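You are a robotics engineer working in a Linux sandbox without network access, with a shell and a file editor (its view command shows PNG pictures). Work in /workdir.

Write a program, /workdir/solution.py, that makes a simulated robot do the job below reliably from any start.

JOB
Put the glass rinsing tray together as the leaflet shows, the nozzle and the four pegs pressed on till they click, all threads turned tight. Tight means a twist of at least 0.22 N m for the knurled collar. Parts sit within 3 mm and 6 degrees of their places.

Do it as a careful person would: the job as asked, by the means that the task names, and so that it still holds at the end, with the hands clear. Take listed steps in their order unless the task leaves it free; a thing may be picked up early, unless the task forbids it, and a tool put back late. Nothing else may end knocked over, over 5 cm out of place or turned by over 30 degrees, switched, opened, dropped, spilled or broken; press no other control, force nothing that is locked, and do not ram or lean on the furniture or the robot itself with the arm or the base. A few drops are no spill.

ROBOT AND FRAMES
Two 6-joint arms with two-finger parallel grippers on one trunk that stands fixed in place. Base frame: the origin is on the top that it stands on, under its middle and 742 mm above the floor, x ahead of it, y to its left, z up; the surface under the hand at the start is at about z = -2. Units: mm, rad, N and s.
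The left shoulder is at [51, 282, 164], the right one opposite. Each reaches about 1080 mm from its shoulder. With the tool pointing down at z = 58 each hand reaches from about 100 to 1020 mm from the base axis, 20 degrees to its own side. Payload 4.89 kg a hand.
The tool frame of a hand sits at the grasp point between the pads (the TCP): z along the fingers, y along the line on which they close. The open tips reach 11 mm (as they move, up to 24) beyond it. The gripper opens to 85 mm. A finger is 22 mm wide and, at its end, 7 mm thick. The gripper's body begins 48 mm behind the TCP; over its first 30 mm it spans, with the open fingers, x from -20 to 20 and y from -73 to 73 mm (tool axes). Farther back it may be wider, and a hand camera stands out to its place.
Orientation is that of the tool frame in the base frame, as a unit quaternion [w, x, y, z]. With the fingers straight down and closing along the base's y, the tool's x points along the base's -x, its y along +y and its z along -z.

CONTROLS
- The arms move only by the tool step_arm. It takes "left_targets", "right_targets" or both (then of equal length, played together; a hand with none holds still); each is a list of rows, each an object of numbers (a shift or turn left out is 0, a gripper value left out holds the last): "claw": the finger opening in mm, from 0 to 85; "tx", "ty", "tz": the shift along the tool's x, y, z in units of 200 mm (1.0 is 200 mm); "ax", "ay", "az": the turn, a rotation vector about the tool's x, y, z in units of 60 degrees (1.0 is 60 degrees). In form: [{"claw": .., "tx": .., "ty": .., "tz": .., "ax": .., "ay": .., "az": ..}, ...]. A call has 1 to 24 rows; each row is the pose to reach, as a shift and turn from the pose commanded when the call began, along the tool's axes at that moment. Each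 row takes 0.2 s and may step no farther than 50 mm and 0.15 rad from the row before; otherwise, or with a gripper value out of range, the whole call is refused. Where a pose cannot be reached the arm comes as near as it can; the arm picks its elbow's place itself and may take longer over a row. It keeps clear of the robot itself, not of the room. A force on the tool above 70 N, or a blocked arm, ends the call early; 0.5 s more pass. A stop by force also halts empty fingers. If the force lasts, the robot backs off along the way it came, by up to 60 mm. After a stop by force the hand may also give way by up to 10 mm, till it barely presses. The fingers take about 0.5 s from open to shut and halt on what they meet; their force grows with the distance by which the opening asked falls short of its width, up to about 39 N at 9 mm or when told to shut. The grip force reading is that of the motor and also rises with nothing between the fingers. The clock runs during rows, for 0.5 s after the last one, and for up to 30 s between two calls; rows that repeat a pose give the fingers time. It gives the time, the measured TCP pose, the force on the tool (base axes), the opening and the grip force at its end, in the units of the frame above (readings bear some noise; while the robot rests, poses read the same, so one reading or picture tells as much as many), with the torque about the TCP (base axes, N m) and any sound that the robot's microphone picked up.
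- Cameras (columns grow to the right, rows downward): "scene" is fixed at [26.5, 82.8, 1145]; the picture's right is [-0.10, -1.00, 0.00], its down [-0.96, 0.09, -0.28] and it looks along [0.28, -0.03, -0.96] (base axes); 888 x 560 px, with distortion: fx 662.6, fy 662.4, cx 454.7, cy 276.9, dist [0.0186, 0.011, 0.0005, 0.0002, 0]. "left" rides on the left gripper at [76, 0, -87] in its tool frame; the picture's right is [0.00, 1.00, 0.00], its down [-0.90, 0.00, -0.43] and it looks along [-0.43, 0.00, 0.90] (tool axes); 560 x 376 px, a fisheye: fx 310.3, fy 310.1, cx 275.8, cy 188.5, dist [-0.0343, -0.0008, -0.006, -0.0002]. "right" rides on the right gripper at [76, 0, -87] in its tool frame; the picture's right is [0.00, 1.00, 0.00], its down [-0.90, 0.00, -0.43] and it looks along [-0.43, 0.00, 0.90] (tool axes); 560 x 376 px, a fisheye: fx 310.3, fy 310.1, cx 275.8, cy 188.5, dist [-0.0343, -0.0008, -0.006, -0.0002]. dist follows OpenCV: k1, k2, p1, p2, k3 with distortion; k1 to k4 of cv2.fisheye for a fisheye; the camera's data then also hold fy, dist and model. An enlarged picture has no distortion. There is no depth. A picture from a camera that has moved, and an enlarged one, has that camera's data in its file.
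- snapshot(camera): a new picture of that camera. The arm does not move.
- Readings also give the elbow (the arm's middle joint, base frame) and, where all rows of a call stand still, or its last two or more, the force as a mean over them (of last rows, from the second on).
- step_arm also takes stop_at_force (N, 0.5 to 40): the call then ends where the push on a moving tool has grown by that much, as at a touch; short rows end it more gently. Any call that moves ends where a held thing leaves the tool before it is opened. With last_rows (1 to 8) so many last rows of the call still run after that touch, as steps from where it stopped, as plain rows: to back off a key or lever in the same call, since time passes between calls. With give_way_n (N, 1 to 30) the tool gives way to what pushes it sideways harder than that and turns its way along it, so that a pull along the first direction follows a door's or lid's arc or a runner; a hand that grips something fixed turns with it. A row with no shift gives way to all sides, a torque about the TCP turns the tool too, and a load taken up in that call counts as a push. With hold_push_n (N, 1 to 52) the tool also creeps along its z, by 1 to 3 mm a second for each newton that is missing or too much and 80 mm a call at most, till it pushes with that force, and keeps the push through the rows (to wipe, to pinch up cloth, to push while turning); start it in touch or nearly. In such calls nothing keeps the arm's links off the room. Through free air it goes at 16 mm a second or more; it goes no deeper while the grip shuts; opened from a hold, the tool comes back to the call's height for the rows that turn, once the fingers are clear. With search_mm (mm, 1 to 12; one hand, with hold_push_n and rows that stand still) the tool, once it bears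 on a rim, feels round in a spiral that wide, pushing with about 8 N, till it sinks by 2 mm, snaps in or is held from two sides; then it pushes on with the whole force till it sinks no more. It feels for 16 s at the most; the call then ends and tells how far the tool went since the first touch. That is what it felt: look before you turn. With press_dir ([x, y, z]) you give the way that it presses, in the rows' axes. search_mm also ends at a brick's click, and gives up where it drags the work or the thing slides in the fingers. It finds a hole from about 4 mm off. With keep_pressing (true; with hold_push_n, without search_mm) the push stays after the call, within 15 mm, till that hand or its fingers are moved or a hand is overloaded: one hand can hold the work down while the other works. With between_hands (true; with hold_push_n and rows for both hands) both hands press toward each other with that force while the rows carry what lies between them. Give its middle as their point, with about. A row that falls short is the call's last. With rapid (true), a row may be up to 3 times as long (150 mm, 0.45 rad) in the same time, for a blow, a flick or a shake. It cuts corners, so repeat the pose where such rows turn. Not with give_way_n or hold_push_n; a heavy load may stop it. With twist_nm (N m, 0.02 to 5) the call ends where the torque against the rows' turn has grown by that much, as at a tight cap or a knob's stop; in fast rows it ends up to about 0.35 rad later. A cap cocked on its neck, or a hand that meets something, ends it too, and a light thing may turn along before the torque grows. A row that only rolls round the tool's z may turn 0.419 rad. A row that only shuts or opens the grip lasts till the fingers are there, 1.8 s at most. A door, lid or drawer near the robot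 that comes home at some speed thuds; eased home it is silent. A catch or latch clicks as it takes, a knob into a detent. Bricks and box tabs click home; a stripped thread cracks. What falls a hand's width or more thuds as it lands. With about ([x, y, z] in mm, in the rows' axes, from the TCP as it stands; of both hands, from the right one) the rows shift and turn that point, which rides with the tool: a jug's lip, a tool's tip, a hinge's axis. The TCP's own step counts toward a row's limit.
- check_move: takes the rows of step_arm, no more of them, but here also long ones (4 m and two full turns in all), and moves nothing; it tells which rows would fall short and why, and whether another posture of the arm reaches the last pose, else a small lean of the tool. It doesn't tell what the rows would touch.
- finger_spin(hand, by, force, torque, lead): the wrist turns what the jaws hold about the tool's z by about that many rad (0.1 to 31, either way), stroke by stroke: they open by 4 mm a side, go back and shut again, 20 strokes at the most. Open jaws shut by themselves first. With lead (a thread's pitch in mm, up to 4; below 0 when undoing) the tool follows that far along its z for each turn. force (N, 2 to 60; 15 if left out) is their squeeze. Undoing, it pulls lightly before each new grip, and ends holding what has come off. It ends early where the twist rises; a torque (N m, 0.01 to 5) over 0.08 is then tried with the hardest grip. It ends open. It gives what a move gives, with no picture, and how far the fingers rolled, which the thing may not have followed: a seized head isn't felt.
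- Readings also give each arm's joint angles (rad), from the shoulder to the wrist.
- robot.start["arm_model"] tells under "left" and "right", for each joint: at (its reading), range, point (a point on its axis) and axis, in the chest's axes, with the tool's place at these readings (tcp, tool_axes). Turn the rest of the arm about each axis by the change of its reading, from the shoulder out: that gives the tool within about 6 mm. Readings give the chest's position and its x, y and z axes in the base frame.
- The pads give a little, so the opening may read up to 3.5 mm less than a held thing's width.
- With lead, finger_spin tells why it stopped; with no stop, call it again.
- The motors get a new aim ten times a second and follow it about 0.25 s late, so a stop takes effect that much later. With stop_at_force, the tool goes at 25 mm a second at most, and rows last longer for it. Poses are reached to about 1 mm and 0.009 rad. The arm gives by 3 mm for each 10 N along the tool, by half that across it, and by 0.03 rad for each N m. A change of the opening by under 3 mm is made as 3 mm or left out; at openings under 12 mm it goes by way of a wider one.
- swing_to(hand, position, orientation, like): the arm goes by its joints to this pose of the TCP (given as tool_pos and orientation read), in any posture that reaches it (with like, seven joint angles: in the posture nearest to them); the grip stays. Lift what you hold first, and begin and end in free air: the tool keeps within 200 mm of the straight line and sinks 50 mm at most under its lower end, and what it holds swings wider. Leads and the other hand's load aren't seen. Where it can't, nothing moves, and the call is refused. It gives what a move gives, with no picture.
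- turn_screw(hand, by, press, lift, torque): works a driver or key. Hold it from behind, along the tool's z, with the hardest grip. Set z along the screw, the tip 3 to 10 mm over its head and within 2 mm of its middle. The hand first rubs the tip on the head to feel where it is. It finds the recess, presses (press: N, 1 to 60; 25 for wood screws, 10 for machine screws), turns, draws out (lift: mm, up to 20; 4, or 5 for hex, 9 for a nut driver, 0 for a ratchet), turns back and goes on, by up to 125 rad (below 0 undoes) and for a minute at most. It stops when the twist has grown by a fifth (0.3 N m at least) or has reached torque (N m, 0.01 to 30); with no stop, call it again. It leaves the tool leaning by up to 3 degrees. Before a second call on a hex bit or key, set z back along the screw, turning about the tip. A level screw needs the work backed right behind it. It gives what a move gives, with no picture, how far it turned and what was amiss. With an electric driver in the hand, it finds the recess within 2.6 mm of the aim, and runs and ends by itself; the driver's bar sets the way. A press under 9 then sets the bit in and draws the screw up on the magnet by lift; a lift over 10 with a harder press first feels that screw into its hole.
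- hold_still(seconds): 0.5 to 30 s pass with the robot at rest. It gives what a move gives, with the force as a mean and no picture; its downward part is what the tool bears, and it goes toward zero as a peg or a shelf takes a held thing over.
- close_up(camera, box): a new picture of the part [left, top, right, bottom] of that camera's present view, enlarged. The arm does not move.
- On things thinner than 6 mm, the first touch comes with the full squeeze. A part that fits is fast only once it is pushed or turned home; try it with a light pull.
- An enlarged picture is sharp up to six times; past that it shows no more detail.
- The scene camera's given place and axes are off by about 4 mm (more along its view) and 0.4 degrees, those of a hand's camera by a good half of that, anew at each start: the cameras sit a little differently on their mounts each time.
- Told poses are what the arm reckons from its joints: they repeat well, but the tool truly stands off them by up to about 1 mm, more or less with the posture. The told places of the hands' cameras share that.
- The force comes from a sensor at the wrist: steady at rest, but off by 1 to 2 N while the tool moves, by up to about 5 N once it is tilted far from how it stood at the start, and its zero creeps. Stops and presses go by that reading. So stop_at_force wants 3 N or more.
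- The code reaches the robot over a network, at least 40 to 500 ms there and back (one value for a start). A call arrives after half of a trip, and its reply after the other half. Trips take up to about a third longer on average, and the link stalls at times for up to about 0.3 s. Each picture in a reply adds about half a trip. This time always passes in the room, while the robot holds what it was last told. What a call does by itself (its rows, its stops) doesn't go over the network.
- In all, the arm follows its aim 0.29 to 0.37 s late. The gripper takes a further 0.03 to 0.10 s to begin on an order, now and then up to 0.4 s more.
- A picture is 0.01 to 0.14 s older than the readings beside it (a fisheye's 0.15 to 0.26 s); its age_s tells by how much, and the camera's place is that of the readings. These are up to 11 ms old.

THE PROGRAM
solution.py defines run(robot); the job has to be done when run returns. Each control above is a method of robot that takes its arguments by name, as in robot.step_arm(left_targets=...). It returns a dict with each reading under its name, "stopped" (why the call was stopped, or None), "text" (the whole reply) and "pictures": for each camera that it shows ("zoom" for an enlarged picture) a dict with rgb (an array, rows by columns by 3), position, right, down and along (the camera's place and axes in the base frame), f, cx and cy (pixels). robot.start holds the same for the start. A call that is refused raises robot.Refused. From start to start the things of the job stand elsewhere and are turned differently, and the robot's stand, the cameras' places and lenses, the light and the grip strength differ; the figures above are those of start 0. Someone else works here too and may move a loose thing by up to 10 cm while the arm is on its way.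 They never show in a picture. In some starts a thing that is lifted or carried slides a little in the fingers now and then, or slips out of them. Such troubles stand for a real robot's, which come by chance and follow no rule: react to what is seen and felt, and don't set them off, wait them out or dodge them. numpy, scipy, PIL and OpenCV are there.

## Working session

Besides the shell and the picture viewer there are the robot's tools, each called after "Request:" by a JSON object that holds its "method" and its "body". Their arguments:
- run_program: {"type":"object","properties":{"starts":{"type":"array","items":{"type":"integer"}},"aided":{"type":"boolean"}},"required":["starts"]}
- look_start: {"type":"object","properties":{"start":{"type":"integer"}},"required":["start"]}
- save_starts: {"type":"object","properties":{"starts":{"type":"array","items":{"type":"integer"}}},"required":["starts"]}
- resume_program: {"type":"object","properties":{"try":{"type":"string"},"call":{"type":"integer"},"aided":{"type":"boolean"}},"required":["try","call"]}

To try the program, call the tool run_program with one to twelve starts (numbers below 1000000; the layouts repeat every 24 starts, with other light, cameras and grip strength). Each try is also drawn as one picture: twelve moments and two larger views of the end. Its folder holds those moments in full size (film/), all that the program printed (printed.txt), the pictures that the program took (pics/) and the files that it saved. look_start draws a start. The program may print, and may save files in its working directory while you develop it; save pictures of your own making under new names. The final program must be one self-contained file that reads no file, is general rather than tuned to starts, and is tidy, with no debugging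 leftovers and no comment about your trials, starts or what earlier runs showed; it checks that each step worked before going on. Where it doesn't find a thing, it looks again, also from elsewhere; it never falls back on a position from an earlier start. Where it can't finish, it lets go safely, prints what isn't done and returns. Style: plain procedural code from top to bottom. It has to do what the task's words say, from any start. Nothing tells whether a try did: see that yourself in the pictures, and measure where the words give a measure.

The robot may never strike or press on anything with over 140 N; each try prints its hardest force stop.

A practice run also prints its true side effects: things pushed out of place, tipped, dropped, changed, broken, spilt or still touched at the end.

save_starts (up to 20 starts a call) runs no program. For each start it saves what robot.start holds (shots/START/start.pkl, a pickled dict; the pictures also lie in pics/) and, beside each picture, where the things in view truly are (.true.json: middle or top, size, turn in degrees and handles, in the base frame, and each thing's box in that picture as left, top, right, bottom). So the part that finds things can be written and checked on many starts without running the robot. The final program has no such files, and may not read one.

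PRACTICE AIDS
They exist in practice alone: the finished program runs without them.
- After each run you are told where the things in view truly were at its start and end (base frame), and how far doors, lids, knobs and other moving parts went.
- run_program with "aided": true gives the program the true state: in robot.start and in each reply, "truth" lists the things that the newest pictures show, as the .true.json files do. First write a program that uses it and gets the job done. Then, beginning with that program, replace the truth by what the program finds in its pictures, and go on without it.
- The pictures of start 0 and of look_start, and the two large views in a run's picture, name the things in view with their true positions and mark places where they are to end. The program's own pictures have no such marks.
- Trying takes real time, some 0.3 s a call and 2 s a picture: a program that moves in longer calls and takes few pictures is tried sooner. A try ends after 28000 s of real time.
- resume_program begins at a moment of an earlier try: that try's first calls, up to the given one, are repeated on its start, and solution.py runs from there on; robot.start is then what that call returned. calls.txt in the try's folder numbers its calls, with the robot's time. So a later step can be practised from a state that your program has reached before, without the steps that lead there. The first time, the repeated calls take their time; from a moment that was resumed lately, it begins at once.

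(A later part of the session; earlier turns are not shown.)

```bash
cd /workdir && ls -la . src dev && wc -l src/*.py && cat src/0*.py src/10_shapes.py src/20_vision.py
```

```text
.:
total 120
drwxr-xr-x  9 agent agent  4096 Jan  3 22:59 .
drwxr-xr-x 22 root  root   4096 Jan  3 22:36 ..
drwxr-xr-x  3 agent agent  4096 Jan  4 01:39 dev
drwxr-xr-x  2 agent agent  4096 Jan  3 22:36 pics
drwxr-xr-x 66 agent agent  4096 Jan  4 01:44 runs
drwxr-xr-x 26 agent agent  4096 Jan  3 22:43 shots
-rw-r--r--  1 agent agent 78209 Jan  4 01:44 solution.py
drwxr-xr-x  2 agent agent  4096 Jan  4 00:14 src
drwxr-xr-x  3 agent agent  4096 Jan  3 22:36 start0
drwxr-xr-x  2 agent agent  4096 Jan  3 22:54 v

dev:
total 120
drwxr-xr-x 3 agent agent 4096 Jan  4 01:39 .
drwxr-xr-x 9 agent agent 4096 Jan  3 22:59 ..
-rw-r--r-- 1 agent agent 1319 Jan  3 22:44 base0.py
-rw-r--r-- 1 agent agent  723 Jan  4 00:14 build.py
drwxr-xr-x 2 agent agent 4096 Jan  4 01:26 cache
-rw-r--r-- 1 agent agent 3829 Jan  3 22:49 cal1.py
-rw-r--r-- 1 agent agent  951 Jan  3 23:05 cal2.py
-rw-r--r-- 1 agent agent  737 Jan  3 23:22 crops.py
-rw-r--r-- 1 agent agent 1452 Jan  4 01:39 det.py
-rwxr-xr-x 1 agent agent  366 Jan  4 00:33 g.sh
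-rw-r--r-- 1 agent agent 2733 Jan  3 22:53 geo.py
-rw-r--r-- 1 agent agent 1673 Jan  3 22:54 geo2.py
-rw-r--r-- 1 agent agent 1061 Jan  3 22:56 geo3.py
-rw-r--r-- 1 agent agent 1753 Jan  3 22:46 kin.py
-rwxr-xr-x 1 agent agent  534 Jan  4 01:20 lg.sh
-rw-r--r-- 1 agent agent 2068 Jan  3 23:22 load.py
-rw-r--r-- 1 agent agent  209 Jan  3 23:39 m_res.py
-rw-r--r-- 1 agent agent 1781 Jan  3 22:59 m_survey.py
-rw-r--r-- 1 agent agent 1213 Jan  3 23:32 m_try.py
-rw-r--r-- 1 agent agent  556 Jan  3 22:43 mont.py
-rw-r--r-- 1 agent agent  665 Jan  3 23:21 mosaic.py
-rw-r--r-- 1 agent agent  897 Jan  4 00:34 ov.py
-rw-r--r-- 1 agent agent 2114 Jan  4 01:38 plan_test.py
-rw-r--r-- 1 agent agent 1543 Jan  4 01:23 probe.py
-rw-r--r-- 1 agent agent 2238 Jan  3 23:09 sect.py
-rw-r--r-- 1 agent agent  324 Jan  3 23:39 show.py
-rw-r--r-- 1 agent agent  960 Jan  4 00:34 stats.py
-rw-r--r-- 1 agent agent  353 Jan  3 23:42 sub.py
-rw-r--r-- 1 agent agent 1836 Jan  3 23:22 tint.py
-rw-r--r-- 1 agent agent  875 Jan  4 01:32 why.py

src:
total 112
drwxr-xr-x 2 agent agent  4096 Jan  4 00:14 .
drwxr-xr-x 9 agent agent  4096 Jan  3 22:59 ..
-rw-r--r-- 1 agent agent  3064 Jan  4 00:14 05_debug.py
-rw-r--r-- 1 agent agent  6083 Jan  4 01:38 10_shapes.py
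-rw-r--r-- 1 agent agent  7158 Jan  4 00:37 20_vision.py
-rw-r--r-- 1 agent agent  9747 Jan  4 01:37 30_arm.py
-rw-r--r-- 1 agent agent  8381 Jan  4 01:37 40_move.py
-rw-r--r-- 1 agent agent  9955 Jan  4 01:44 45_find.py
-rw-r--r-- 1 agent agent  5059 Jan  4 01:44 48_survey.py
-rw-r--r-- 1 agent agent  2520 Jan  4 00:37 50_calibrate.py
-rw-r--r-- 1 agent agent  6047 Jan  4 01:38 60_plan.py
-rw-r--r-- 1 agent agent 12501 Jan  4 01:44 70_handle.py
-rw-r--r-- 1 agent agent  1658 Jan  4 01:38 80_setup.py
-rw-r--r-- 1 agent agent  6036 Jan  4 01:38 90_run.py
   42 src/05_debug.py
  156 src/10_shapes.py
  139 src/20_vision.py
  179 src/30_arm.py
  178 src/40_move.py
  175 src/45_find.py
  110 src/48_survey.py
   47 src/50_calibrate.py
  102 src/60_plan.py
  256 src/70_handle.py
   36 src/80_setup.py
  131 src/90_run.py
 1551 total
import pickle as _pk, time as _tm, os as _os  #D
_LOG = {'n': 0, 'v': 0, 't0': _tm.time()}  #D
def _fmt(a):  #D
    import numpy as np  #D
    if isinstance(a, tuple) and len(a) == 2 and getattr(a[1], 'shape', 0) == (3, 3):  #D
        return '%s ax%s yaw%.1f' % (np.round(a[0], 2).tolist(), np.round(a[1][:, 2], 3).tolist(), np.degrees(np.arctan2(a[1][1, 0], a[1][0, 0])))  #D
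    if isinstance(a, (np.ndarray, float, np.floating)):  #D
        return str(np.round(a, 2).tolist())  #D
    return str(a)  #D
def log(*a):  #D
    open('log.txt', 'a').write('[%d v%d %ds] ' % (_LOG['n'], _LOG['v'], _tm.time() - _LOG['t0']) + ' '.join(_fmt(x) for x in a) + '\n')  #D
def log_call(job, control, arguments, reply):  #D
    _LOG['n'] += 1  #D
    known = ('clock', 'stop', 'head pan', 'left_', 'right_', 'chest', 'left joints allow', 'right joints allow')  #D
    extra = [l for l in reply['text'].split('\n') if not l.startswith(known) and 'times; it has' not in l]  #D
    h = arguments.get('hand') or ('left' if 'left_targets' in arguments else 'right' if 'right_targets' in arguments else None)  #D
    if h:  #D
        log('   .', control, h, len(arguments.get(h + '_targets', [])), {k: v for k, v in arguments.items() if 'targets' not in k and k != 'hand'} or '', reply.get(h + '_tool_pos'), 'F', reply.get(h + '_force'), 'T', reply.get(h + '_torque'), 'w', reply.get(h + '_gripper_width'), reply.get(h + '_finger_force'))  #D
    if extra or reply['stopped']:  #D
        log('   !', reply['stopped'], '|', ' ; '.join(extra))  #D
def log_view(job, view):  #D
    _LOG['v'] += 1  #D
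    import cv2  #D
    v = dict(view, rgb=cv2.imencode('.jpg', view['rgb'], [cv2.IMWRITE_JPEG_QUALITY, 97, cv2.IMWRITE_JPEG_SAMPLING_FACTOR, cv2.IMWRITE_JPEG_SAMPLING_FACTOR_444])[1], truth=job['now'].get('truth'), n=_LOG['n'], table=job['table'], mount=camera_in_tool(job, view['hand']))  #D
    _pk.dump(v, open('views.pkl', 'ab'))  #D
_NAMES = {'rinser pan': 'pan', 'drain strainer': 'strainer', 'valve stem': 'stem', 'red seal': 'seal', 'black rinser star': 'star', 'drip grid': 'grid', 'knurled collar': 'collar', 'spray nozzle': 'nozzle', 'blue glass peg': 'peg', 'stem holder': 'holder'}  #D
def log_error(job, what, kind, pose, *more):  #D
    import numpy as np  #D
    m = middle_of(kind, pose)  #D
    T = [t for t in job['now'].get('truth') or [] if _NAMES.get(t['name']) == kind]  #D
    t = min(T, key=lambda t: length(m - t['centre'])) if T else None  #D
    log(what, kind, pose, *more, *(['ERR', np.round(m - t['centre'], 1), 'tilt', t['tilt'], 'yaw', t['yaw']] if t else []))  #D
def log_state(job, name):  #D
    _pk.dump({k: v for k, v in job.items() if k not in ('robot', 'now', 'green')}, open('job_%d.pkl' % _LOG['n'], 'wb'))  #D
    log('=====', name)  #D
_RESUME, _LAST_STEP, _MOST_FAILURES = None, 12, 2  #D
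def load_job(robot):  #D
    import glob  #D
    if _RESUME:  #D
        job = _pk.load(open('/workdir/runs/%s/job_%d.pkl' % _RESUME, 'rb'))  #D
        job.update(robot=robot, now=robot.start); _LOG['n'] = _RESUME[1]  #D
        return job  #D
"""Assembles the glass rinsing tray: stem, strainer, seal, collar, star, nozzle, two grids, four pegs.

Lengths are in mm. A pose is a pair (position, axes); a thing's origin is the middle of its foot, z along its axis.
"""
from itertools import combinations, product

import cv2
import numpy as np
from scipy.optimize import least_squares
from scipy.sparse.csgraph import dijkstra
from scipy.spatial.transform import Rotation

X, Y, Z = np.eye(3)
RANDOM = np.random.default_rng(0)


# ---------------------------------------------------------------- geometry

def turn(vector):
    return Rotation.from_rotvec(vector).as_matrix()


def turn_of(axes):
    return Rotation.from_matrix(axes).as_rotvec()


def length(v):
    return np.sqrt(np.sum(np.square(v), axis=-1))


def unit(v):
    return v / np.maximum(length(v), 1e-9)[..., None]


def heading(v):
    return np.arctan2(v[1], v[0])


def upright(x, y, z, yaw=0.0):
    return np.array([x, y, z], float), turn(Z * yaw)


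def is_upright(pose):
    return pose[1][2, 2] > 0.8


def compose(a, b):
    return a[0] + a[1] @ b[0], a[1] @ b[1]


def invert(a):
    return -a[1].T @ a[0], a[1].T


def shifted(pose, shift):
    return pose[0] + shift, pose[1]


def to_base(pose, points):
    return points @ pose[1].T + pose[0]


def to_local(pose, points):
    return (points - pose[0]) @ pose[1]


# ---------------------------------------------------------------- shapes of the things

def block(x, y, z0, z1, half_x=0.0, half_y=0.0, radius=0.0):
    """An upright box whose outline is widened by radius; with no halves it is a cylinder."""
    return [x, y, (z0 + z1) / 2, half_x, half_y, (z1 - z0) / 2, radius]


def block_distance(points, blocks):
    """Signed distance of each point from the nearest of the blocks."""
    d = np.abs(points[..., None, :] - blocks[:, :3]) - blocks[:, 3:6]
    dx, dy, dz = d[..., 0], d[..., 1], d[..., 2]
    flat = np.hypot(np.maximum(dx, 0), np.maximum(dy, 0)) + np.minimum(np.maximum(dx, dy), 0) - blocks[:, 6]
    return (np.hypot(np.maximum(flat, 0), np.maximum(dz, 0)) + np.minimum(np.maximum(flat, dz), 0)).min(-1)


def ring(z, radius, x=0.0, y=0.0, count=36):
    """Points of a level circle, each with its tangent."""
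    a = np.linspace(0, 2 * np.pi, count, endpoint=False)
    return np.stack([x + radius * np.cos(a), y + radius * np.sin(a), z + 0 * a, -np.sin(a), np.cos(a), 0 * a], 1)


def line(a, b, count):
    a, b = np.array(a, float), np.array(b, float)
    return np.hstack([np.linspace(a, b, count), np.tile(unit(b - a), (count, 1))])


def rectangle(z, half_x, half_y, corner, count):
    x, y = half_x - corner, half_y - corner
    return np.vstack([line((-x, s * half_y, z), (x, s * half_y, z), count) for s in (-1, 1)]
                     + [line((s * half_x, -y, z), (s * half_x, y, z), count) for s in (-1, 1)])


def flank(z0, r0, z1, r1, count, x=0.0, y=0.0):
    """Sections (x, y, z, radius, slope) of a turned surface, whose outline depends on the view."""
    return np.linspace([x, y, z0, r0, (r1 - r0) / (z1 - z0)], [x, y, z1, r1, (r1 - r0) / (z1 - z0)], count)


def shape(blocks, edges, flanks=()):
    blocks = np.array(blocks, float)
    height = (blocks[:, 2] + blocks[:, 5]).max()
    radius = (length(np.abs(blocks[:, :2]) + blocks[:, 3:5]) + blocks[:, 6]).max()
    return dict(blocks=blocks, edges=np.vstack(edges), flanks=np.vstack([np.zeros((0, 5)), *flanks]),
                height=height, radius=radius, size=np.hypot(radius, height / 2))


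BOSS_X, DRAIN_X, GRID_X, POST_Y = 96.0, -15.0, (-108.0, -15.0), 48.0
POSTS = [(x, y) for x in GRID_X for y in (-POST_Y, POST_Y)]
GRID_HOLES = [(11.0 * i, 11.0 * j) for i in (-3, -2, -1, 1, 2, 3) for j in range(-6, 7) if abs(i) > 1 or abs(j) < 4]

SHAPES = {
    'pan': shape(
        [block(0, 0, 0, 12, 160, 80), block(BOSS_X, 0, 0, 32, radius=15), block(DRAIN_X, 0, 0, 16, radius=20)]
        + [block(0, y, 0, 38, 160, 1.5) for y in (-78.5, 78.5)] + [block(x, 0, 0, 38, 1.5, 80) for x in (-158.5, 158.5)]
        + [block(x, y, 0, 55, radius=4) for x, y in POSTS],
        [ring(34, 14.5, BOSS_X), ring(34, 8, BOSS_X), ring(18, 17, DRAIN_X, count=48), rectangle(38.3, 158, 78, 12, 20)]
        + [ring(55, 1.5, x, y, 12) for x, y in POSTS],
        [flank(42, 4, 50, 4, 5, x, y) for x, y in POSTS]),
    'stem': shape(
        [block(0, 0, 0, 48, radius=6), block(0, 0, 0, 73, radius=4)],
        [ring(73, 2, count=16), ring(49, 5, count=16), ring(48, 6, count=16)],
        [flank(20, 6, 47, 6, 14), flank(51, 4, 69, 4, 10)]),
    'holder': shape([block(0, 0, 0, 22, 25, 25)], [rectangle(22, 24.7, 24.7, 2, 12)]),
    'strainer': shape(
        [block(0, 0, 0, 8, radius=15), block(0, 0, 0, 21, radius=6)],
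        [ring(8, 15, count=48), ring(8, 6, count=20), ring(20, 6, count=20), ring(21, 5, count=20)],
        [flank(10, 6, 19, 6, 5)]),
    'seal': shape(
        [block(0, 0, 0, 8.3, radius=13)],
        [ring(0.8, 13), ring(8.2, 13), ring(8, 6.7)], [flank(2, 13, 7, 13, 3)]),
    'collar': shape([block(0, 0, 0, 25, radius=21)], [ring(25, 19.8, count=60), ring(25, 6.7)]),
    'star': shape(
        [block(0, 0, 0, 9, radius=48), block(0, 0, 0, 14, radius=12)],
        [ring(9, 47.3, count=48), ring(9, 41.7, count=48), ring(14, 11.4), ring(14, 4.4, count=24)]),
    'nozzle': shape(
        [block(0, 0, 0, 17, radius=9), block(0, 0, 0, 21, radius=6.5)],
        [ring(21, 6.5), ring(0.4, 9), ring(17, 9)], [flank(2, 9, 16, 9, 7)]),
    'grid': shape(
        [block(0, 0, 0, 28, 44, 74), block(0, 0, 0, 46, 3, 18)],
        [rectangle(28, 44, 74, 3, 16), ring(28, 5, 0, -POST_Y, 24), ring(28, 5, 0, POST_Y, 24)]
        + [ring(28, 2.6, x, y, 6) for x, y in GRID_HOLES]),
    'peg': shape(
        [block(0, 0, 0, 17, radius=12), block(0, 0, 0, 42, radius=9.4), block(0, 0, 0, 65, radius=8),
         block(0, 0, 0, 71, radius=5.5)],
        [ring(0.6, 12), ring(16.4, 12), ring(69, 5.5, count=20)],
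        [flank(2, 12, 15, 12, 8), flank(19, 10.4, 62, 7.9, 22), flank(65, 7.3, 68, 5.9, 3)]),
}


def middle_of(kind, pose):
    return to_base(pose, Z * SHAPES[kind]['height'] / 2)

# ---------------------------------------------------------------- fitting shapes to pictures
# A view is an enlarged picture with its camera's pose; its axes are right, down and along.

def project(view, points):
    q = to_local(view['pose'], points)
    return q[..., :2] / np.maximum(q[..., 2:], 1.0) * view['f'] + view['centre']


def on_level(view, pixels, z):
    """Where the rays through these pixels meet the height z."""
    eye, axes = view['pose']
    flat = (np.asarray(pixels, float) - view['centre']) / view['f']
    rays = np.concatenate([flat, np.ones_like(flat[..., :1])], -1) @ axes.T
    return eye + rays * (z - eye[2]) / np.minimum(rays[..., 2:], -1e-3)


def in_picture(view, pixels, border=5):
    return np.all((pixels > border) & (pixels < np.array(view['rgb'].shape[1::-1]) - 1 - border), -1)


def sample(image, pixels):
    return cv2.remap(image, pixels.astype(np.float32), None, cv2.INTER_LINEAR)


def edge_field(rgb):
    """For each pixel, the cosine and sine of twice its edge's direction, weighted from 0 (grain) to 1 (clear edge)."""
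    logs = cv2.GaussianBlur(np.log(rgb.astype(np.float32) + 14), (0, 0), 0.9)
    gx, gy = cv2.Sobel(logs, cv2.CV_32F, 1, 0), cv2.Sobel(logs, cv2.CV_32F, 0, 1)
    xx, yy, xy = (gx * gx).sum(2), (gy * gy).sum(2), (gx * gy).sum(2)
    power = xx + yy
    grain = 6 * np.median(power[power > 0]) + 0.01 if power.any() else 1.0
    return np.dstack([xx - yy, 2 * xy]) / (power + np.float32(grain))[..., None]


def outline(view, kind, pose, screens):
    """The thing's edge points (own frame) that the view can show, and their normals in the picture.

    screens lists what else may hide them, as (pose, blocks).
    """
    form = SHAPES[kind]
    eye = to_local(pose, view['pose'][0])
    middle, radius, slope = form['flanks'][:, :3], form['flanks'][:, 3], form['flanks'][:, 4]
    to_eye = eye - middle
    cosine = (radius + slope * to_eye[:, 2]) / np.maximum(length(to_eye[:, :2]), 1e-6)
    rows = [form['edges']]
    for side in (-1, 1):
        a = np.arctan2(to_eye[:, 1], to_eye[:, 0]) + side * np.arccos(np.clip(cosine, -1, 1))
        out = np.stack([np.cos(a), np.sin(a), 0 * a], 1)
        rows.append(np.hstack([middle + out * radius[:, None], Z + out * slope[:, None]])[np.abs(cosine) < 0.6])
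    rows = np.vstack(rows)
    points = to_base(pose, rows[:, :3])
    pixels = project(view, points)
    along = unit(project(view, to_base(pose, rows[:, :3] + 0.01 * rows[:, 3:])) - pixels)
    shown = in_picture(view, pixels)
    rays = view['pose'][0] - points
    far = np.maximum(length(rays)[:, None] - np.arange(40, 150, 5), 110)
    distances = np.hstack([np.tile(np.geomspace(1.5, 110, 26), (len(rays), 1)), far])
    sight = points[:, None] + unit(rays)[:, None] * distances[..., None]
    for place, blocks in screens:
        shown[shown] = block_distance(to_local(place, sight[shown]), blocks).min(1, initial=0) > -0.7
    return rows[shown, :3], along[shown] @ [[0, -1], [1, 0]]


def outlines(view, parts, pose, screens):
    """The same for parts (kind, seat) that move as one."""
    screens = [(compose(pose, seat), SHAPES[kind]['blocks']) for kind, seat in parts] + [*screens, *view['screens']]
    points, normals = zip(*(outline(view, kind, compose(pose, seat), screens) for kind, seat in parts))
    return np.vstack([to_base(seat, own) for (_, seat), own in zip(parts, points)]), np.vstack(normals)


def nudged(pose, pivot, step):
    """The pose after a shift step[:3] and a turn step[3:] about the pivot."""
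    spin = turn(step[3:])
    return pivot + spin @ (pose[0] - pivot) + step[:3], spin @ pose[1]


def pixel_slopes(view, pose, pivot, points):
    """The points' pixels, and how they move with each of the six ways of nudging the pose."""
    pixels = project(view, to_base(pose, points))
    moved = [project(view, to_base(nudged(pose, pivot, step), points)) for step in 1e-4 * np.eye(6)]
    return pixels, (np.stack(moved, -1) - pixels[..., None]) / 1e-4


def nearest_edges(view, pixels, normals):
    """For each pixel, how far along its normal the picture's edge lies, and whether there is one."""
    steps = np.arange(-3.5, 3.6, 0.5)
    profile = sample(view['smooth'], pixels[:, None] + normals[:, None] * steps[:, None])
    slope = length(profile[:, 2:] - profile[:, :-2])
    left, mid, right = slope[:, :-2], slope[:, 1:-1], slope[:, 2:]
    merit = np.where((mid >= left) & (mid > right), np.sqrt(mid) * np.exp(-steps[2:-2] ** 2 / 4), 0)
    at = np.arange(len(pixels)), merit.argmax(1)
    bend = np.maximum(2 * mid[at] - left[at] - right[at], 1e-6)
    offset = steps[2:-2][at[1]] + np.clip(0.25 * (right[at] - left[at]) / bend, -0.25, 0.25)
    field = sample(view['field'], (pixels + normals * offset[:, None])[None])[0]
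    return offset, (merit[at] > 0) & ((field * doubled(normals)).sum(1) > 0.25)


def doubled(normals):
    return np.stack([normals[..., 0] ** 2 - normals[..., 1] ** 2, 2 * normals[..., 0] * normals[..., 1]], -1)


def fit(view, kind, pose, spread, screens=(), riders=()):
    """Moves the pose until the thing's edges lie on the picture's; gives it and the share of edges that were found.

    spread is how unsure the pose is: three shifts and three turns in the axes that the poses are given in.
    riders are the parts (kind, seat) that are fast on the thing.
    """
    if 'field' not in view:
        view['field'] = edge_field(view['rgb'])
        view['smooth'] = cv2.GaussianBlur(view['rgb'].astype(np.float32), (0, 0), 0.8)
    parts, spread = [(kind, upright(0, 0, 0)), *riders], np.array(spread, float)
    pivot = middle_of(kind, pose)
    points, normals = outlines(view, parts, pose, screens)
    if len(points) < 20:
        return pose, 0.0
    pixels, slopes = pixel_slopes(view, pose, pivot, points)
    blur = np.sqrt(np.square(slopes * spread).sum((1, 2)).mean()) / 5
    best, scale = np.zeros((1, 6)), 1.0
    while scale * blur > 0.25:
        tries = np.vstack([best, best[np.arange(600) % len(best)] + RANDOM.normal(size=(600, 6)) * spread * scale])
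        field = cv2.GaussianBlur(view['field'], (0, 0), min(max(scale * blur, 0.6), 10))
        merit = (sample(field, pixels + np.moveaxis(slopes @ tries.T, 2, 0)) * doubled(normals)).sum((1, 2))
        best, scale = tries[np.argsort(-merit)[:12]], scale * 0.55
    step = best[0]
    points, normals = outlines(view, parts, nudged(pose, pivot, step), screens)
    if len(points) < 20:
        return pose, 0.0
    for _ in range(6):
        pixels, slopes = pixel_slopes(view, nudged(pose, pivot, step), pivot + step[:3], points)
        offset, found = nearest_edges(view, pixels, normals)
        weight = found / (1 + (offset / 0.7) ** 2)
        a = np.einsum('ni,nij->nj', normals, slopes) * spread
        pull = a.T @ (weight * offset) - step / np.maximum(spread, 1e-9)
        step = step + spread * np.linalg.solve(a.T @ (a * weight[:, None]) + np.eye(6), pull)
    slack = max(1.2, 0.25 * view['f'] / length(pivot - view['pose'][0]))
    view['last'] = (pixels, normals, offset, found, points)  #D
    return nudged(pose, pivot, step), float(np.sum(found & (np.abs(offset) < slack)) / max(len(points), 40))
```

```bash
cd /workdir && cat src/30_arm.py src/40_move.py
```

```text
# ---------------------------------------------------------------- the arms
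# Joints are rows of six angles. The arms and hands are covered with balls (x, y, z, radius) to keep them clear.

SIDE = {'left': 1.0, 'right': -1.0}
OTHER = {'left': 'right', 'right': 'left'}
SHOULDER = np.array([60.0, 420.0, 164.0])
UPPER_ARM, FOREARM, WRIST_SIDE, WRIST_LINK, TOOL_LENGTH = 425.0, 392.0, 134.0, 100.0, 242.0
JOINT_LOW = np.array([-2.9, -1.3, 0.3, -1.0, 0.3, -3.0])
JOINT_HIGH = np.array([2.9, 1.8, 2.74, 4.6, 2.84, 3.0])
CAMERA_PLACE = np.array([76.0, 0.0, -87.0])
CAMERA_AXES = np.array([[0, 1, 0], [-0.90264, 0, -0.43040], [-0.43040, 0, 0.90264]]).T
WIDE_OPEN = 85.0
# Postures for the idle arm; the later ones turn its shoulder away from things that lie by its foot.
PARKS = [np.array([swing, -0.25, 0.9, 0.65, np.pi / 2, 0.0]) for swing in (-0.6, 0.0, -1.4, 0.8, 1.6, 2.3)]


def hand_axes(yaw, lean):
    """Fingers down, closing along the turned y; a lean above 0 tips the wrist away from the camera's side."""
    return turn(Z * yaw) @ np.diag([-1.0, 1.0, -1.0]) @ turn(Y * lean)


def tip_reach(opening):
    """How far the finger tips stand beyond the TCP."""
    return np.sqrt(57.5 ** 2 - (opening / 2 - 5.5) ** 2) - 33.0


def forward(hand, joints):
    """The tool's positions and axes, and the arm's balls from its foot to its wrist."""
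    s, q = SIDE[hand], np.atleast_2d(joints).T[..., None]
    ahead, inward = np.cos(q[0]) * X - s * np.sin(q[0]) * Y, -np.sin(q[0]) * X - s * np.cos(q[0]) * Y
    shoulder = SHOULDER * [1, s, 1] + 0 * ahead
    upper = UPPER_ARM * (np.sin(q[1]) * ahead + np.cos(q[1]) * Z)
    fore = FOREARM * (np.sin(q[1] + q[2]) * ahead + np.cos(q[1] + q[2]) * Z)
    elbow, wrist, pitch = shoulder + upper, shoulder + upper + fore, q[1] + q[2] - q[3]
    link = np.cos(pitch) * ahead - np.sin(pitch) * Z
    z = np.cos(q[4]) * inward - np.sin(q[4]) * (np.sin(pitch) * ahead + np.cos(pitch) * Z)
    x = s * np.sin(q[5]) * np.cross(z, link) - np.cos(q[5]) * link
    balls = ([(shoulder - 130 * Z, 70), (shoulder - 90 * Z, 90)] + [(shoulder + d * inward, 72) for d in (0, 70, 138)]
             + [(shoulder + 138 * inward + t * upper, r) for t, r in ((.18, 64), (.34, 54), (.5, 54), (.66, 54), (.82, 64))]
             + [(elbow + d * inward, 72) for d in (138, 70, 7)]
             + [(elbow + 7 * inward + t * fore, 47) for t in (.2, .33, .46, .6, .73, .86)]
             + [(wrist + d * inward, 50) for d in (-5, 45, 90, WRIST_SIDE)]
             + [(wrist + WRIST_SIDE * inward + 50 * link, 47)])
    return (wrist + WRIST_SIDE * inward + WRIST_LINK * link + TOOL_LENGTH * z, np.stack([x, np.cross(z, x), z], -1),
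            np.stack([np.hstack([centre, r + 0 * q[0]]) for centre, r in balls], 1))


def inverse(hand, poses):
    """The joints for each pose, elbow up; a row of NaN where it is out of reach."""
    s = SIDE[hand]
    position, axes = np.array([p[0] for p in poses]), np.array([p[1] for p in poses])
    x, z = axes[..., 0], axes[..., 2]
    w = position - TOOL_LENGTH * z - SHOULDER * [1, s, 1]
    with np.errstate(invalid='ignore', divide='ignore'):
        q0 = -s * heading(w.T) - np.arcsin(WRIST_SIDE / length(w[:, :2]))
        c, n = np.cos(q0)[:, None], np.sin(q0)[:, None]
        ahead, inward = c * X - s * n * Y, -n * X - s * c * Y
        q4 = np.arccos((z * inward).sum(1))
        pitch = np.arctan2(-(z * ahead).sum(1), -z[:, 2])
        link = np.cos(pitch)[:, None] * ahead - np.sin(pitch)[:, None] * Z
        w = w - WRIST_SIDE * inward - WRIST_LINK * link
        q2 = np.arccos((length(w) ** 2 - UPPER_ARM ** 2 - FOREARM ** 2) / (2 * UPPER_ARM * FOREARM))
        q1 = np.arctan2((w * ahead).sum(1), w[:, 2]) - np.arctan2(FOREARM * np.sin(q2), UPPER_ARM + FOREARM * np.cos(q2))
        q5 = np.arctan2(s * (x * np.cross(z, link)).sum(1), -(x * link).sum(1))
    joints = np.stack([q0, q1, q2, q1 + q2 - pitch, q4, q5], 1)
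    joints[~np.all((joints > JOINT_LOW) & (joints < JOINT_HIGH), 1)] = np.nan
    return joints


def hand_balls(opening):
    """In the tool's frame: first the wrist (3), then the gripper's body and camera (6), then the fingers."""
    tip, y = tip_reach(opening), opening / 2
    finger = np.array([(0, 40 + opening / 7, -70, 24), (0, y / 2 + 32, tip / 2 - 59, 21)]
                      + [(x, y + 14, tip - 48, 16) for x in (-5, 5)]
                      + [(x, y + 6, tip - d, 8) for x in (-5, 5) for d in (19, 29)]
                      + [(x, y + 3.5, tip - d, 4) for x in (-7.5, 0, 7.5) for d in (4, 11)])
    body = [(0, 0, z, 39) for z in (-275, -240, -200, -160, -125)]
    return np.vstack([body, [(0, 0, -70, 26), (81, 0, -99, 24), (55, 0, -118, 14), (-43, 0, -105, 22)],
                      finger, finger * [1, -1, 1, 1]])


def finger_blocks(opening):
    """The fingers in the tool's frame, for what they hide from the camera."""
    tip = tip_reach(opening)
    return np.array([block(0, s * (opening / 2 + out), tip - back, tip - front, half_x, half_y) for s in (-1, 1)
                     for out, back, front, half_x, half_y in ((3.5, 38, -1.5, 12.5, 5), (8, 38, 10, 12.5, 6),
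                                                              (16, 90, 36, 20, 18))])


def load_balls(kind, pose):
    """Balls that fill a carried thing's outline, given its pose in the tool's frame."""
    balls = []
    for x, y, z, half_x, half_y, half_z, radius in SHAPES[kind]['blocks']:
        r = min(half_z, half_x + radius, 12.0)
        rim = rectangle(0, half_x - r, half_y - r, 0, 5) if half_x else ring(0, radius - r, count=int(radius - r) // 2 + 1)
        balls += [np.c_[to_base(pose, rim[:, :3] + [x, y, level]), np.full(len(rim), r)]
                  for level in np.linspace(z - half_z + r, z + half_z - r, int(np.ceil(half_z / r)))]
    return np.vstack(balls)


def robot_balls(hand, joints, in_tool):
    """The arm's balls and those that ride on the tool, in the base frame, for each row of joints."""
    position, axes, arm = forward(hand, joints)
    centres = position[:, None] + in_tool[:, :3] @ np.swapaxes(axes, 1, 2)
    return arm, np.concatenate([centres, 0 * centres[..., :1] + in_tool[:, 3:]], -1)


def gap_between(a, b):
    return (length(a[:, :, None, :3] - b[:, None, :, :3]) - a[:, :, None, 3] - b[:, None, :, 3]).min((1, 2))


def gap_to_obstacles(balls, obstacles):
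    """The least gap for each row of balls, 100 at the most. An obstacle is (pose, blocks)."""
    gaps = np.full(balls.shape[:2], 100.0)
    for pose, blocks in obstacles:
        local = to_local(pose, balls[..., :3])
        extent = blocks[:, 3:6] + blocks[:, 6:] * [1, 1, 0]
        outside = np.maximum((blocks[:, :3] - extent).min(0) - local, local - (blocks[:, :3] + extent).max(0))
        near = outside.max(-1) - balls[..., 3] < 40
        if near.any():
            gaps[near] = np.minimum(gaps[near], block_distance(local[near], blocks) - balls[near][:, 3])
    return gaps.min(1)


def clearance(hand, joints, in_tool, obstacles, other_joints=None):
    """For each row of joints, the room to spare toward the obstacles, the arm itself and the other arm."""
    gaps = np.full(len(joints), -1000.0)
    reached = ~np.isnan(joints[:, 0])
    if reached.any():
        arm, tool = robot_balls(hand, joints[reached], in_tool)
        whole = np.concatenate([arm[:, 5:] + [0, 0, 0, 8], tool], 1)
        parts = [gap_to_obstacles(whole, obstacles),
                 gap_between(whole[:, 13:], arm[:, :9]) - 19,
                 gap_between(tool[:, 4:], arm[:, 13:20]) - 5]
        if other_joints is not None:
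            other = np.concatenate(robot_balls(OTHER[hand], other_joints, hand_balls(WIDE_OPEN)), 1)
            parts.append(gap_between(whole, other[:, other[0, :, 3] > 7]) - 19)
        gaps[reached] = np.min(parts, 0)
    return gaps


def joint_path(hand, start, goal, step):
    """Joints along the straight way, so fine that no part of the arm goes much over step."""
    balls = np.concatenate(robot_balls(hand, np.linspace(start, goal, 6), hand_balls(WIDE_OPEN)), 1)
    return np.linspace(start, goal, int(5 * length(np.diff(balls, axis=0)).max() / step) + 3)


def is_clear(hand, start, goal, margin, scene):
    """Whether the straight way keeps the margin; it may be narrower only close to a narrow end."""
    room = clearance(hand, joint_path(hand, start, goal, 20), *scene)
    ramp = 2.0 * np.arange(len(room)) - 3
    return np.all(room >= np.minimum(margin, np.minimum(room[0] + ramp, room[-1] + ramp[::-1])))


def plan_path(hand, start, goal, margin, scene):
    """The corners of the shortest clear way from start to goal over postures picked by chance; None if there is none."""
    if is_clear(hand, start, goal, margin, scene):
        return [start, goal]
    shifts = [*np.outer([40, 90, 160], Z), *(RANDOM.normal(size=(36, 3)) + Z / 2) * np.geomspace(30, 250, 36)[:, None]]
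    midway = zip(*forward(hand, np.linspace(start, goal, 4))[:2])
    vias = inverse(hand, [shifted(pose, shift) for pose in midway for shift in shifts])
    nodes = np.vstack([start, goal, vias[clearance(hand, vias, *scene) > margin + 2]])
    costs = length((nodes[:, None] - nodes) * [1, 1, 1, 0.5, 0.5, 0.2]) + 0.05
    costs[0, 1] = costs[1, 0] = np.inf
    for _ in range(400):
        total, onward = dijkstra(costs, indices=1, return_predecessors=True)
        if np.isinf(total[0]):
            break
        route = [0]
        while route[-1] != 1:
            route.append(onward[route[-1]])
        blocked = [(a, b) for a, b in zip(route, route[1:]) if not is_clear(hand, nodes[a], nodes[b], margin, scene)]
        if not blocked:
            return list(nodes[route])
        for a, b in blocked:
            costs[a, b] = costs[b, a] = np.inf
            costs[[a, b]] += 0.2
    return None

# ---------------------------------------------------------------- moving
# job holds all that is known: the robot, its last readings, the things, the room, and what a hand carries.
# A step that doesn't work raises RuntimeError; the caller lets go, looks again and tries anew.

CAMERA_POST = [(upright(0, 0, 0), np.array([block(0, 0, -20, 70, radius=66), block(-25, 0, 60, 130, 115, 32)])),
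               ((100 * Z, turn(Y * -0.23)), np.array([block(0, 0, 0, 1200, radius=28)]))]


def call(job, control, **arguments):
    reply = getattr(job['robot'], control)(**arguments)
    job['now'] = {**job['now'], **reply}
    job['clicks'] += any(sound in str(reply.get('heard')) for sound in ('snap', 'click'))
    log_call(job, control, arguments, reply)  #D
    return reply


def joints_of(job, hand):
    return np.delete(job['now'][hand + '_joint angles'], 2)


def tool_pose(job, hand):
    quaternion = np.roll(job['now'][hand + '_orientation'], -1)
    return np.array(job['now'][hand + '_tool_pos'], float), Rotation.from_quat(quaternion).as_matrix()


def opening_of(job, hand):
    return float(np.clip(job['now'][hand + '_gripper_width'], 0, WIDE_OPEN))


def level(z):
    return upright(0, 0, z), np.array([block(0, 0, -500, 0, 3000, 3000)])


def obstacles_of(job, without=(), floor=0.0):
    """The room, the table (raised by floor) and all things but the named ones and the one that is carried."""
    skipped = [id(thing) for thing in without]
    return [level(job['table'] + floor), *CAMERA_POST, *job['room']] + [
        (thing['pose'], SHAPES[thing['kind']]['blocks']) for thing in job['things']
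        if thing['pose'] is not None and not thing['hand'] and id(thing) not in skipped]


def carried_by(job, hand):
    return next((thing for thing in job['things'] if thing['hand'] == hand), None)


def rows_to(job, hand, poses):
    back = invert(tool_pose(job, hand))
    steps = [compose(back, pose) for pose in poses]
    return [dict(zip(('tx', 'ty', 'tz', 'ax', 'ay', 'az'), np.r_[shift / 200, turn_of(axes) * 3 / np.pi].tolist()))
            for shift, axes in steps]


def follow(job, hand, poses, **options):
    """Takes the tool through the poses; tells whether it went through all without a stop."""
    for first in range(0, len(poses), 20):
        rows = rows_to(job, hand, poses[first:first + 20])
        reply = call(job, 'step_arm', **{hand + '_targets': rows}, **options)
        if reply['stopped']:
            return False
        if 'out of reach' in reply['text'] and length(tool_pose(job, hand)[0] - poses[first + len(rows) - 1][0]) > 2:
            raise RuntimeError('the arm fell short of its aim')
    return True


def move(job, hand, goal, step=30.0, **options):
    """Goes straight to the pose, by step mm a row."""
    position, axes = tool_pose(job, hand)
    shift, spin = goal[0] - position, turn_of(goal[1] @ axes.T)
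    count = int(max(length(shift) / step, length(spin) / 0.12)) + 1
    poses = [(position + shift * t, turn(spin * t) @ axes) for t in np.arange(1, count + 1) / count]
    return follow(job, hand, poses, **options)


def set_opening(job, hand, opening):
    call(job, 'step_arm', **{hand + '_targets': [{'claw': float(opening)}] * 3})
    return opening_of(job, hand)


def travel(job, hand, goal):
    """Takes the arm to these joints, round all that is known to be in the way."""
    if np.isnan(goal[0]):
        raise RuntimeError('the pose is out of reach')
    in_tool, load = hand_balls(opening_of(job, hand)), carried_by(job, hand)
    if load:
        in_tool = np.vstack([in_tool, load_balls(load['kind'], load['hold'])])
    start, scene = joints_of(job, hand), (in_tool, obstacles_of(job, floor=40), joints_of(job, OTHER[hand]))
    path = plan_path(hand, start, goal, 12, scene) or plan_path(hand, start, goal, 3, scene)
    if path is None:
        raise RuntimeError('there is no clear way for the arm')
    fine = list(zip(*forward(hand, np.vstack([joint_path(hand, a, b, 8) for a, b in zip(path, path[1:])]))[:2]))
    poses = [tool_pose(job, hand)]
    for pose, following in zip(fine, fine[1:]):
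        if length(following[0] - poses[-1][0]) > 44 or length(turn_of(following[1] @ poses[-1][1].T)) > 0.13:
            poses.append(pose)
    if not follow(job, hand, poses[1:] + fine[-1:]):
        raise RuntimeError('the arm stopped on its way: %s' % job['now']['stopped'])


def travel_to(job, hand, pose):
    travel(job, hand, inverse(hand, [pose])[0])


def park(job, hand, joints=PARKS[0]):
    if length((joints_of(job, hand) - joints)[:5]) > 0.05:
        travel(job, hand, joints)


def make_room(job, hand, rest=PARKS[0]):
    """Parks the other arm, and first this one if it is in the way."""
    if clearance(OTHER[hand], rest[None], hand_balls(WIDE_OPEN), [], joints_of(job, hand)) < 15:
        park(job, hand)
    park(job, OTHER[hand], rest)


# ---------------------------------------------------------------- taking pictures

def camera_in_tool(job, hand):
    """The hand camera's pose in the tool's frame, as calibrated."""
    error = job['camera_error'][hand]
    return np.mean(job['told_mounts'][hand], 0) + error[:3], turn(error[3:]) @ CAMERA_AXES


def corrected(told, error):
    """A hand camera's pose from the told one and from how it sits on its mount (shift and turn, in the tool's axes)."""
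    tool = told[1] @ CAMERA_AXES.T
    return told[0] + tool @ error[:3], tool @ turn(error[3:]) @ CAMERA_AXES


def look(job, hand, middle, radius):
    """An enlarged picture, by that hand's camera, of what lies within the radius of the point."""
    call(job, 'hold_still', seconds=0.5)
    tool = tool_pose(job, hand)
    lens = job['lenses'][hand]
    q = to_local(compose(tool, (CAMERA_PLACE, CAMERA_AXES)), middle)
    flat = (q[:2] + radius * np.array([[-1, 0], [1, 0], [0, -1], [0, 1]])) / max(q[2], 20.0)
    matrix = np.array([[lens['f'], 0, lens['cx']], [0, lens['fy'], lens['cy']], [0, 0, 1]])
    pixels = cv2.fisheye.distortPoints(flat[None], matrix, np.array(lens['dist'], float))[0]
    size = np.array(lens['rgb'].shape[1::-1])
    low = np.clip(pixels.min(0), 0, size - 50)
    picture = call(job, 'close_up', camera=hand, box=np.r_[low, np.clip(pixels.max(0), low + 50, size)].tolist())
    picture = picture['pictures']['zoom']
    axes = np.stack([picture['right'], picture['down'], picture['along']], 1)
    told = np.array(picture['position'], float), turn(turn_of(axes))
    job['told_mounts'][hand].append(to_local(tool, told[0]))
    view = dict(rgb=np.ascontiguousarray(picture['rgb']), f=picture['f'], centre=np.array([picture['cx'], picture['cy']]),
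                hand=hand, told=told, pose=corrected(told, job['camera_error'][hand]),
                screens=[(tool, finger_blocks(opening_of(job, hand)))])
    log_view(job, view)  #D
    return view


def viewpoints(job, hand, target, distance, slants):
    """Clear postures from which the camera sees the target, as (joints, yaw, slant); a slant of 0 looks straight down."""
    aim = CAMERA_AXES @ unit(np.array([0, -0.14, 1]))
    ways = [(yaw, slant) for yaw in np.radians(np.arange(0, 360, 20)) for slant in slants]
    axes = [hand_axes(yaw, np.arcsin(-aim[0]) - slant) for yaw, slant in ways]
    joints = inverse(hand, [(target - a @ (distance * aim + CAMERA_PLACE), a) for a in axes])
    in_tool, other = hand_balls(WIDE_OPEN), joints_of(job, OTHER[hand])
    clear = np.flatnonzero(clearance(hand, joints, in_tool, obstacles_of(job, floor=40), other) > 15)
    found = []
    for i in clear:
        sight = np.c_[target - np.outer(np.linspace(10, distance, 12), axes[i] @ aim), np.full(12, 15.0)][None]
        arms = np.concatenate([forward(hand, joints[i])[2], forward(OTHER[hand], other)[2]], 1)
        if gap_between(sight, arms) > 0 and gap_to_obstacles(sight, CAMERA_POST) > 0:
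            found.append((joints[i], *ways[i]))
    return found


def look_from_above(job, hand, target, radius, variety=0.0):
    """Moves the camera over the target and looks; with variety, from a side picked by chance. None if it can't."""
    options = viewpoints(job, hand, target, 150 + 1.5 * radius, (-0.25, 0.0, 0.25, 0.5, 0.75))
    if not options:
        return None
    now = joints_of(job, hand)
    travel(job, hand, min(options, key=lambda o: 4 * abs(o[2] - 0.2) + length(o[0] - now) + variety * RANDOM.random())[0])
    return look(job, hand, target, radius)
```

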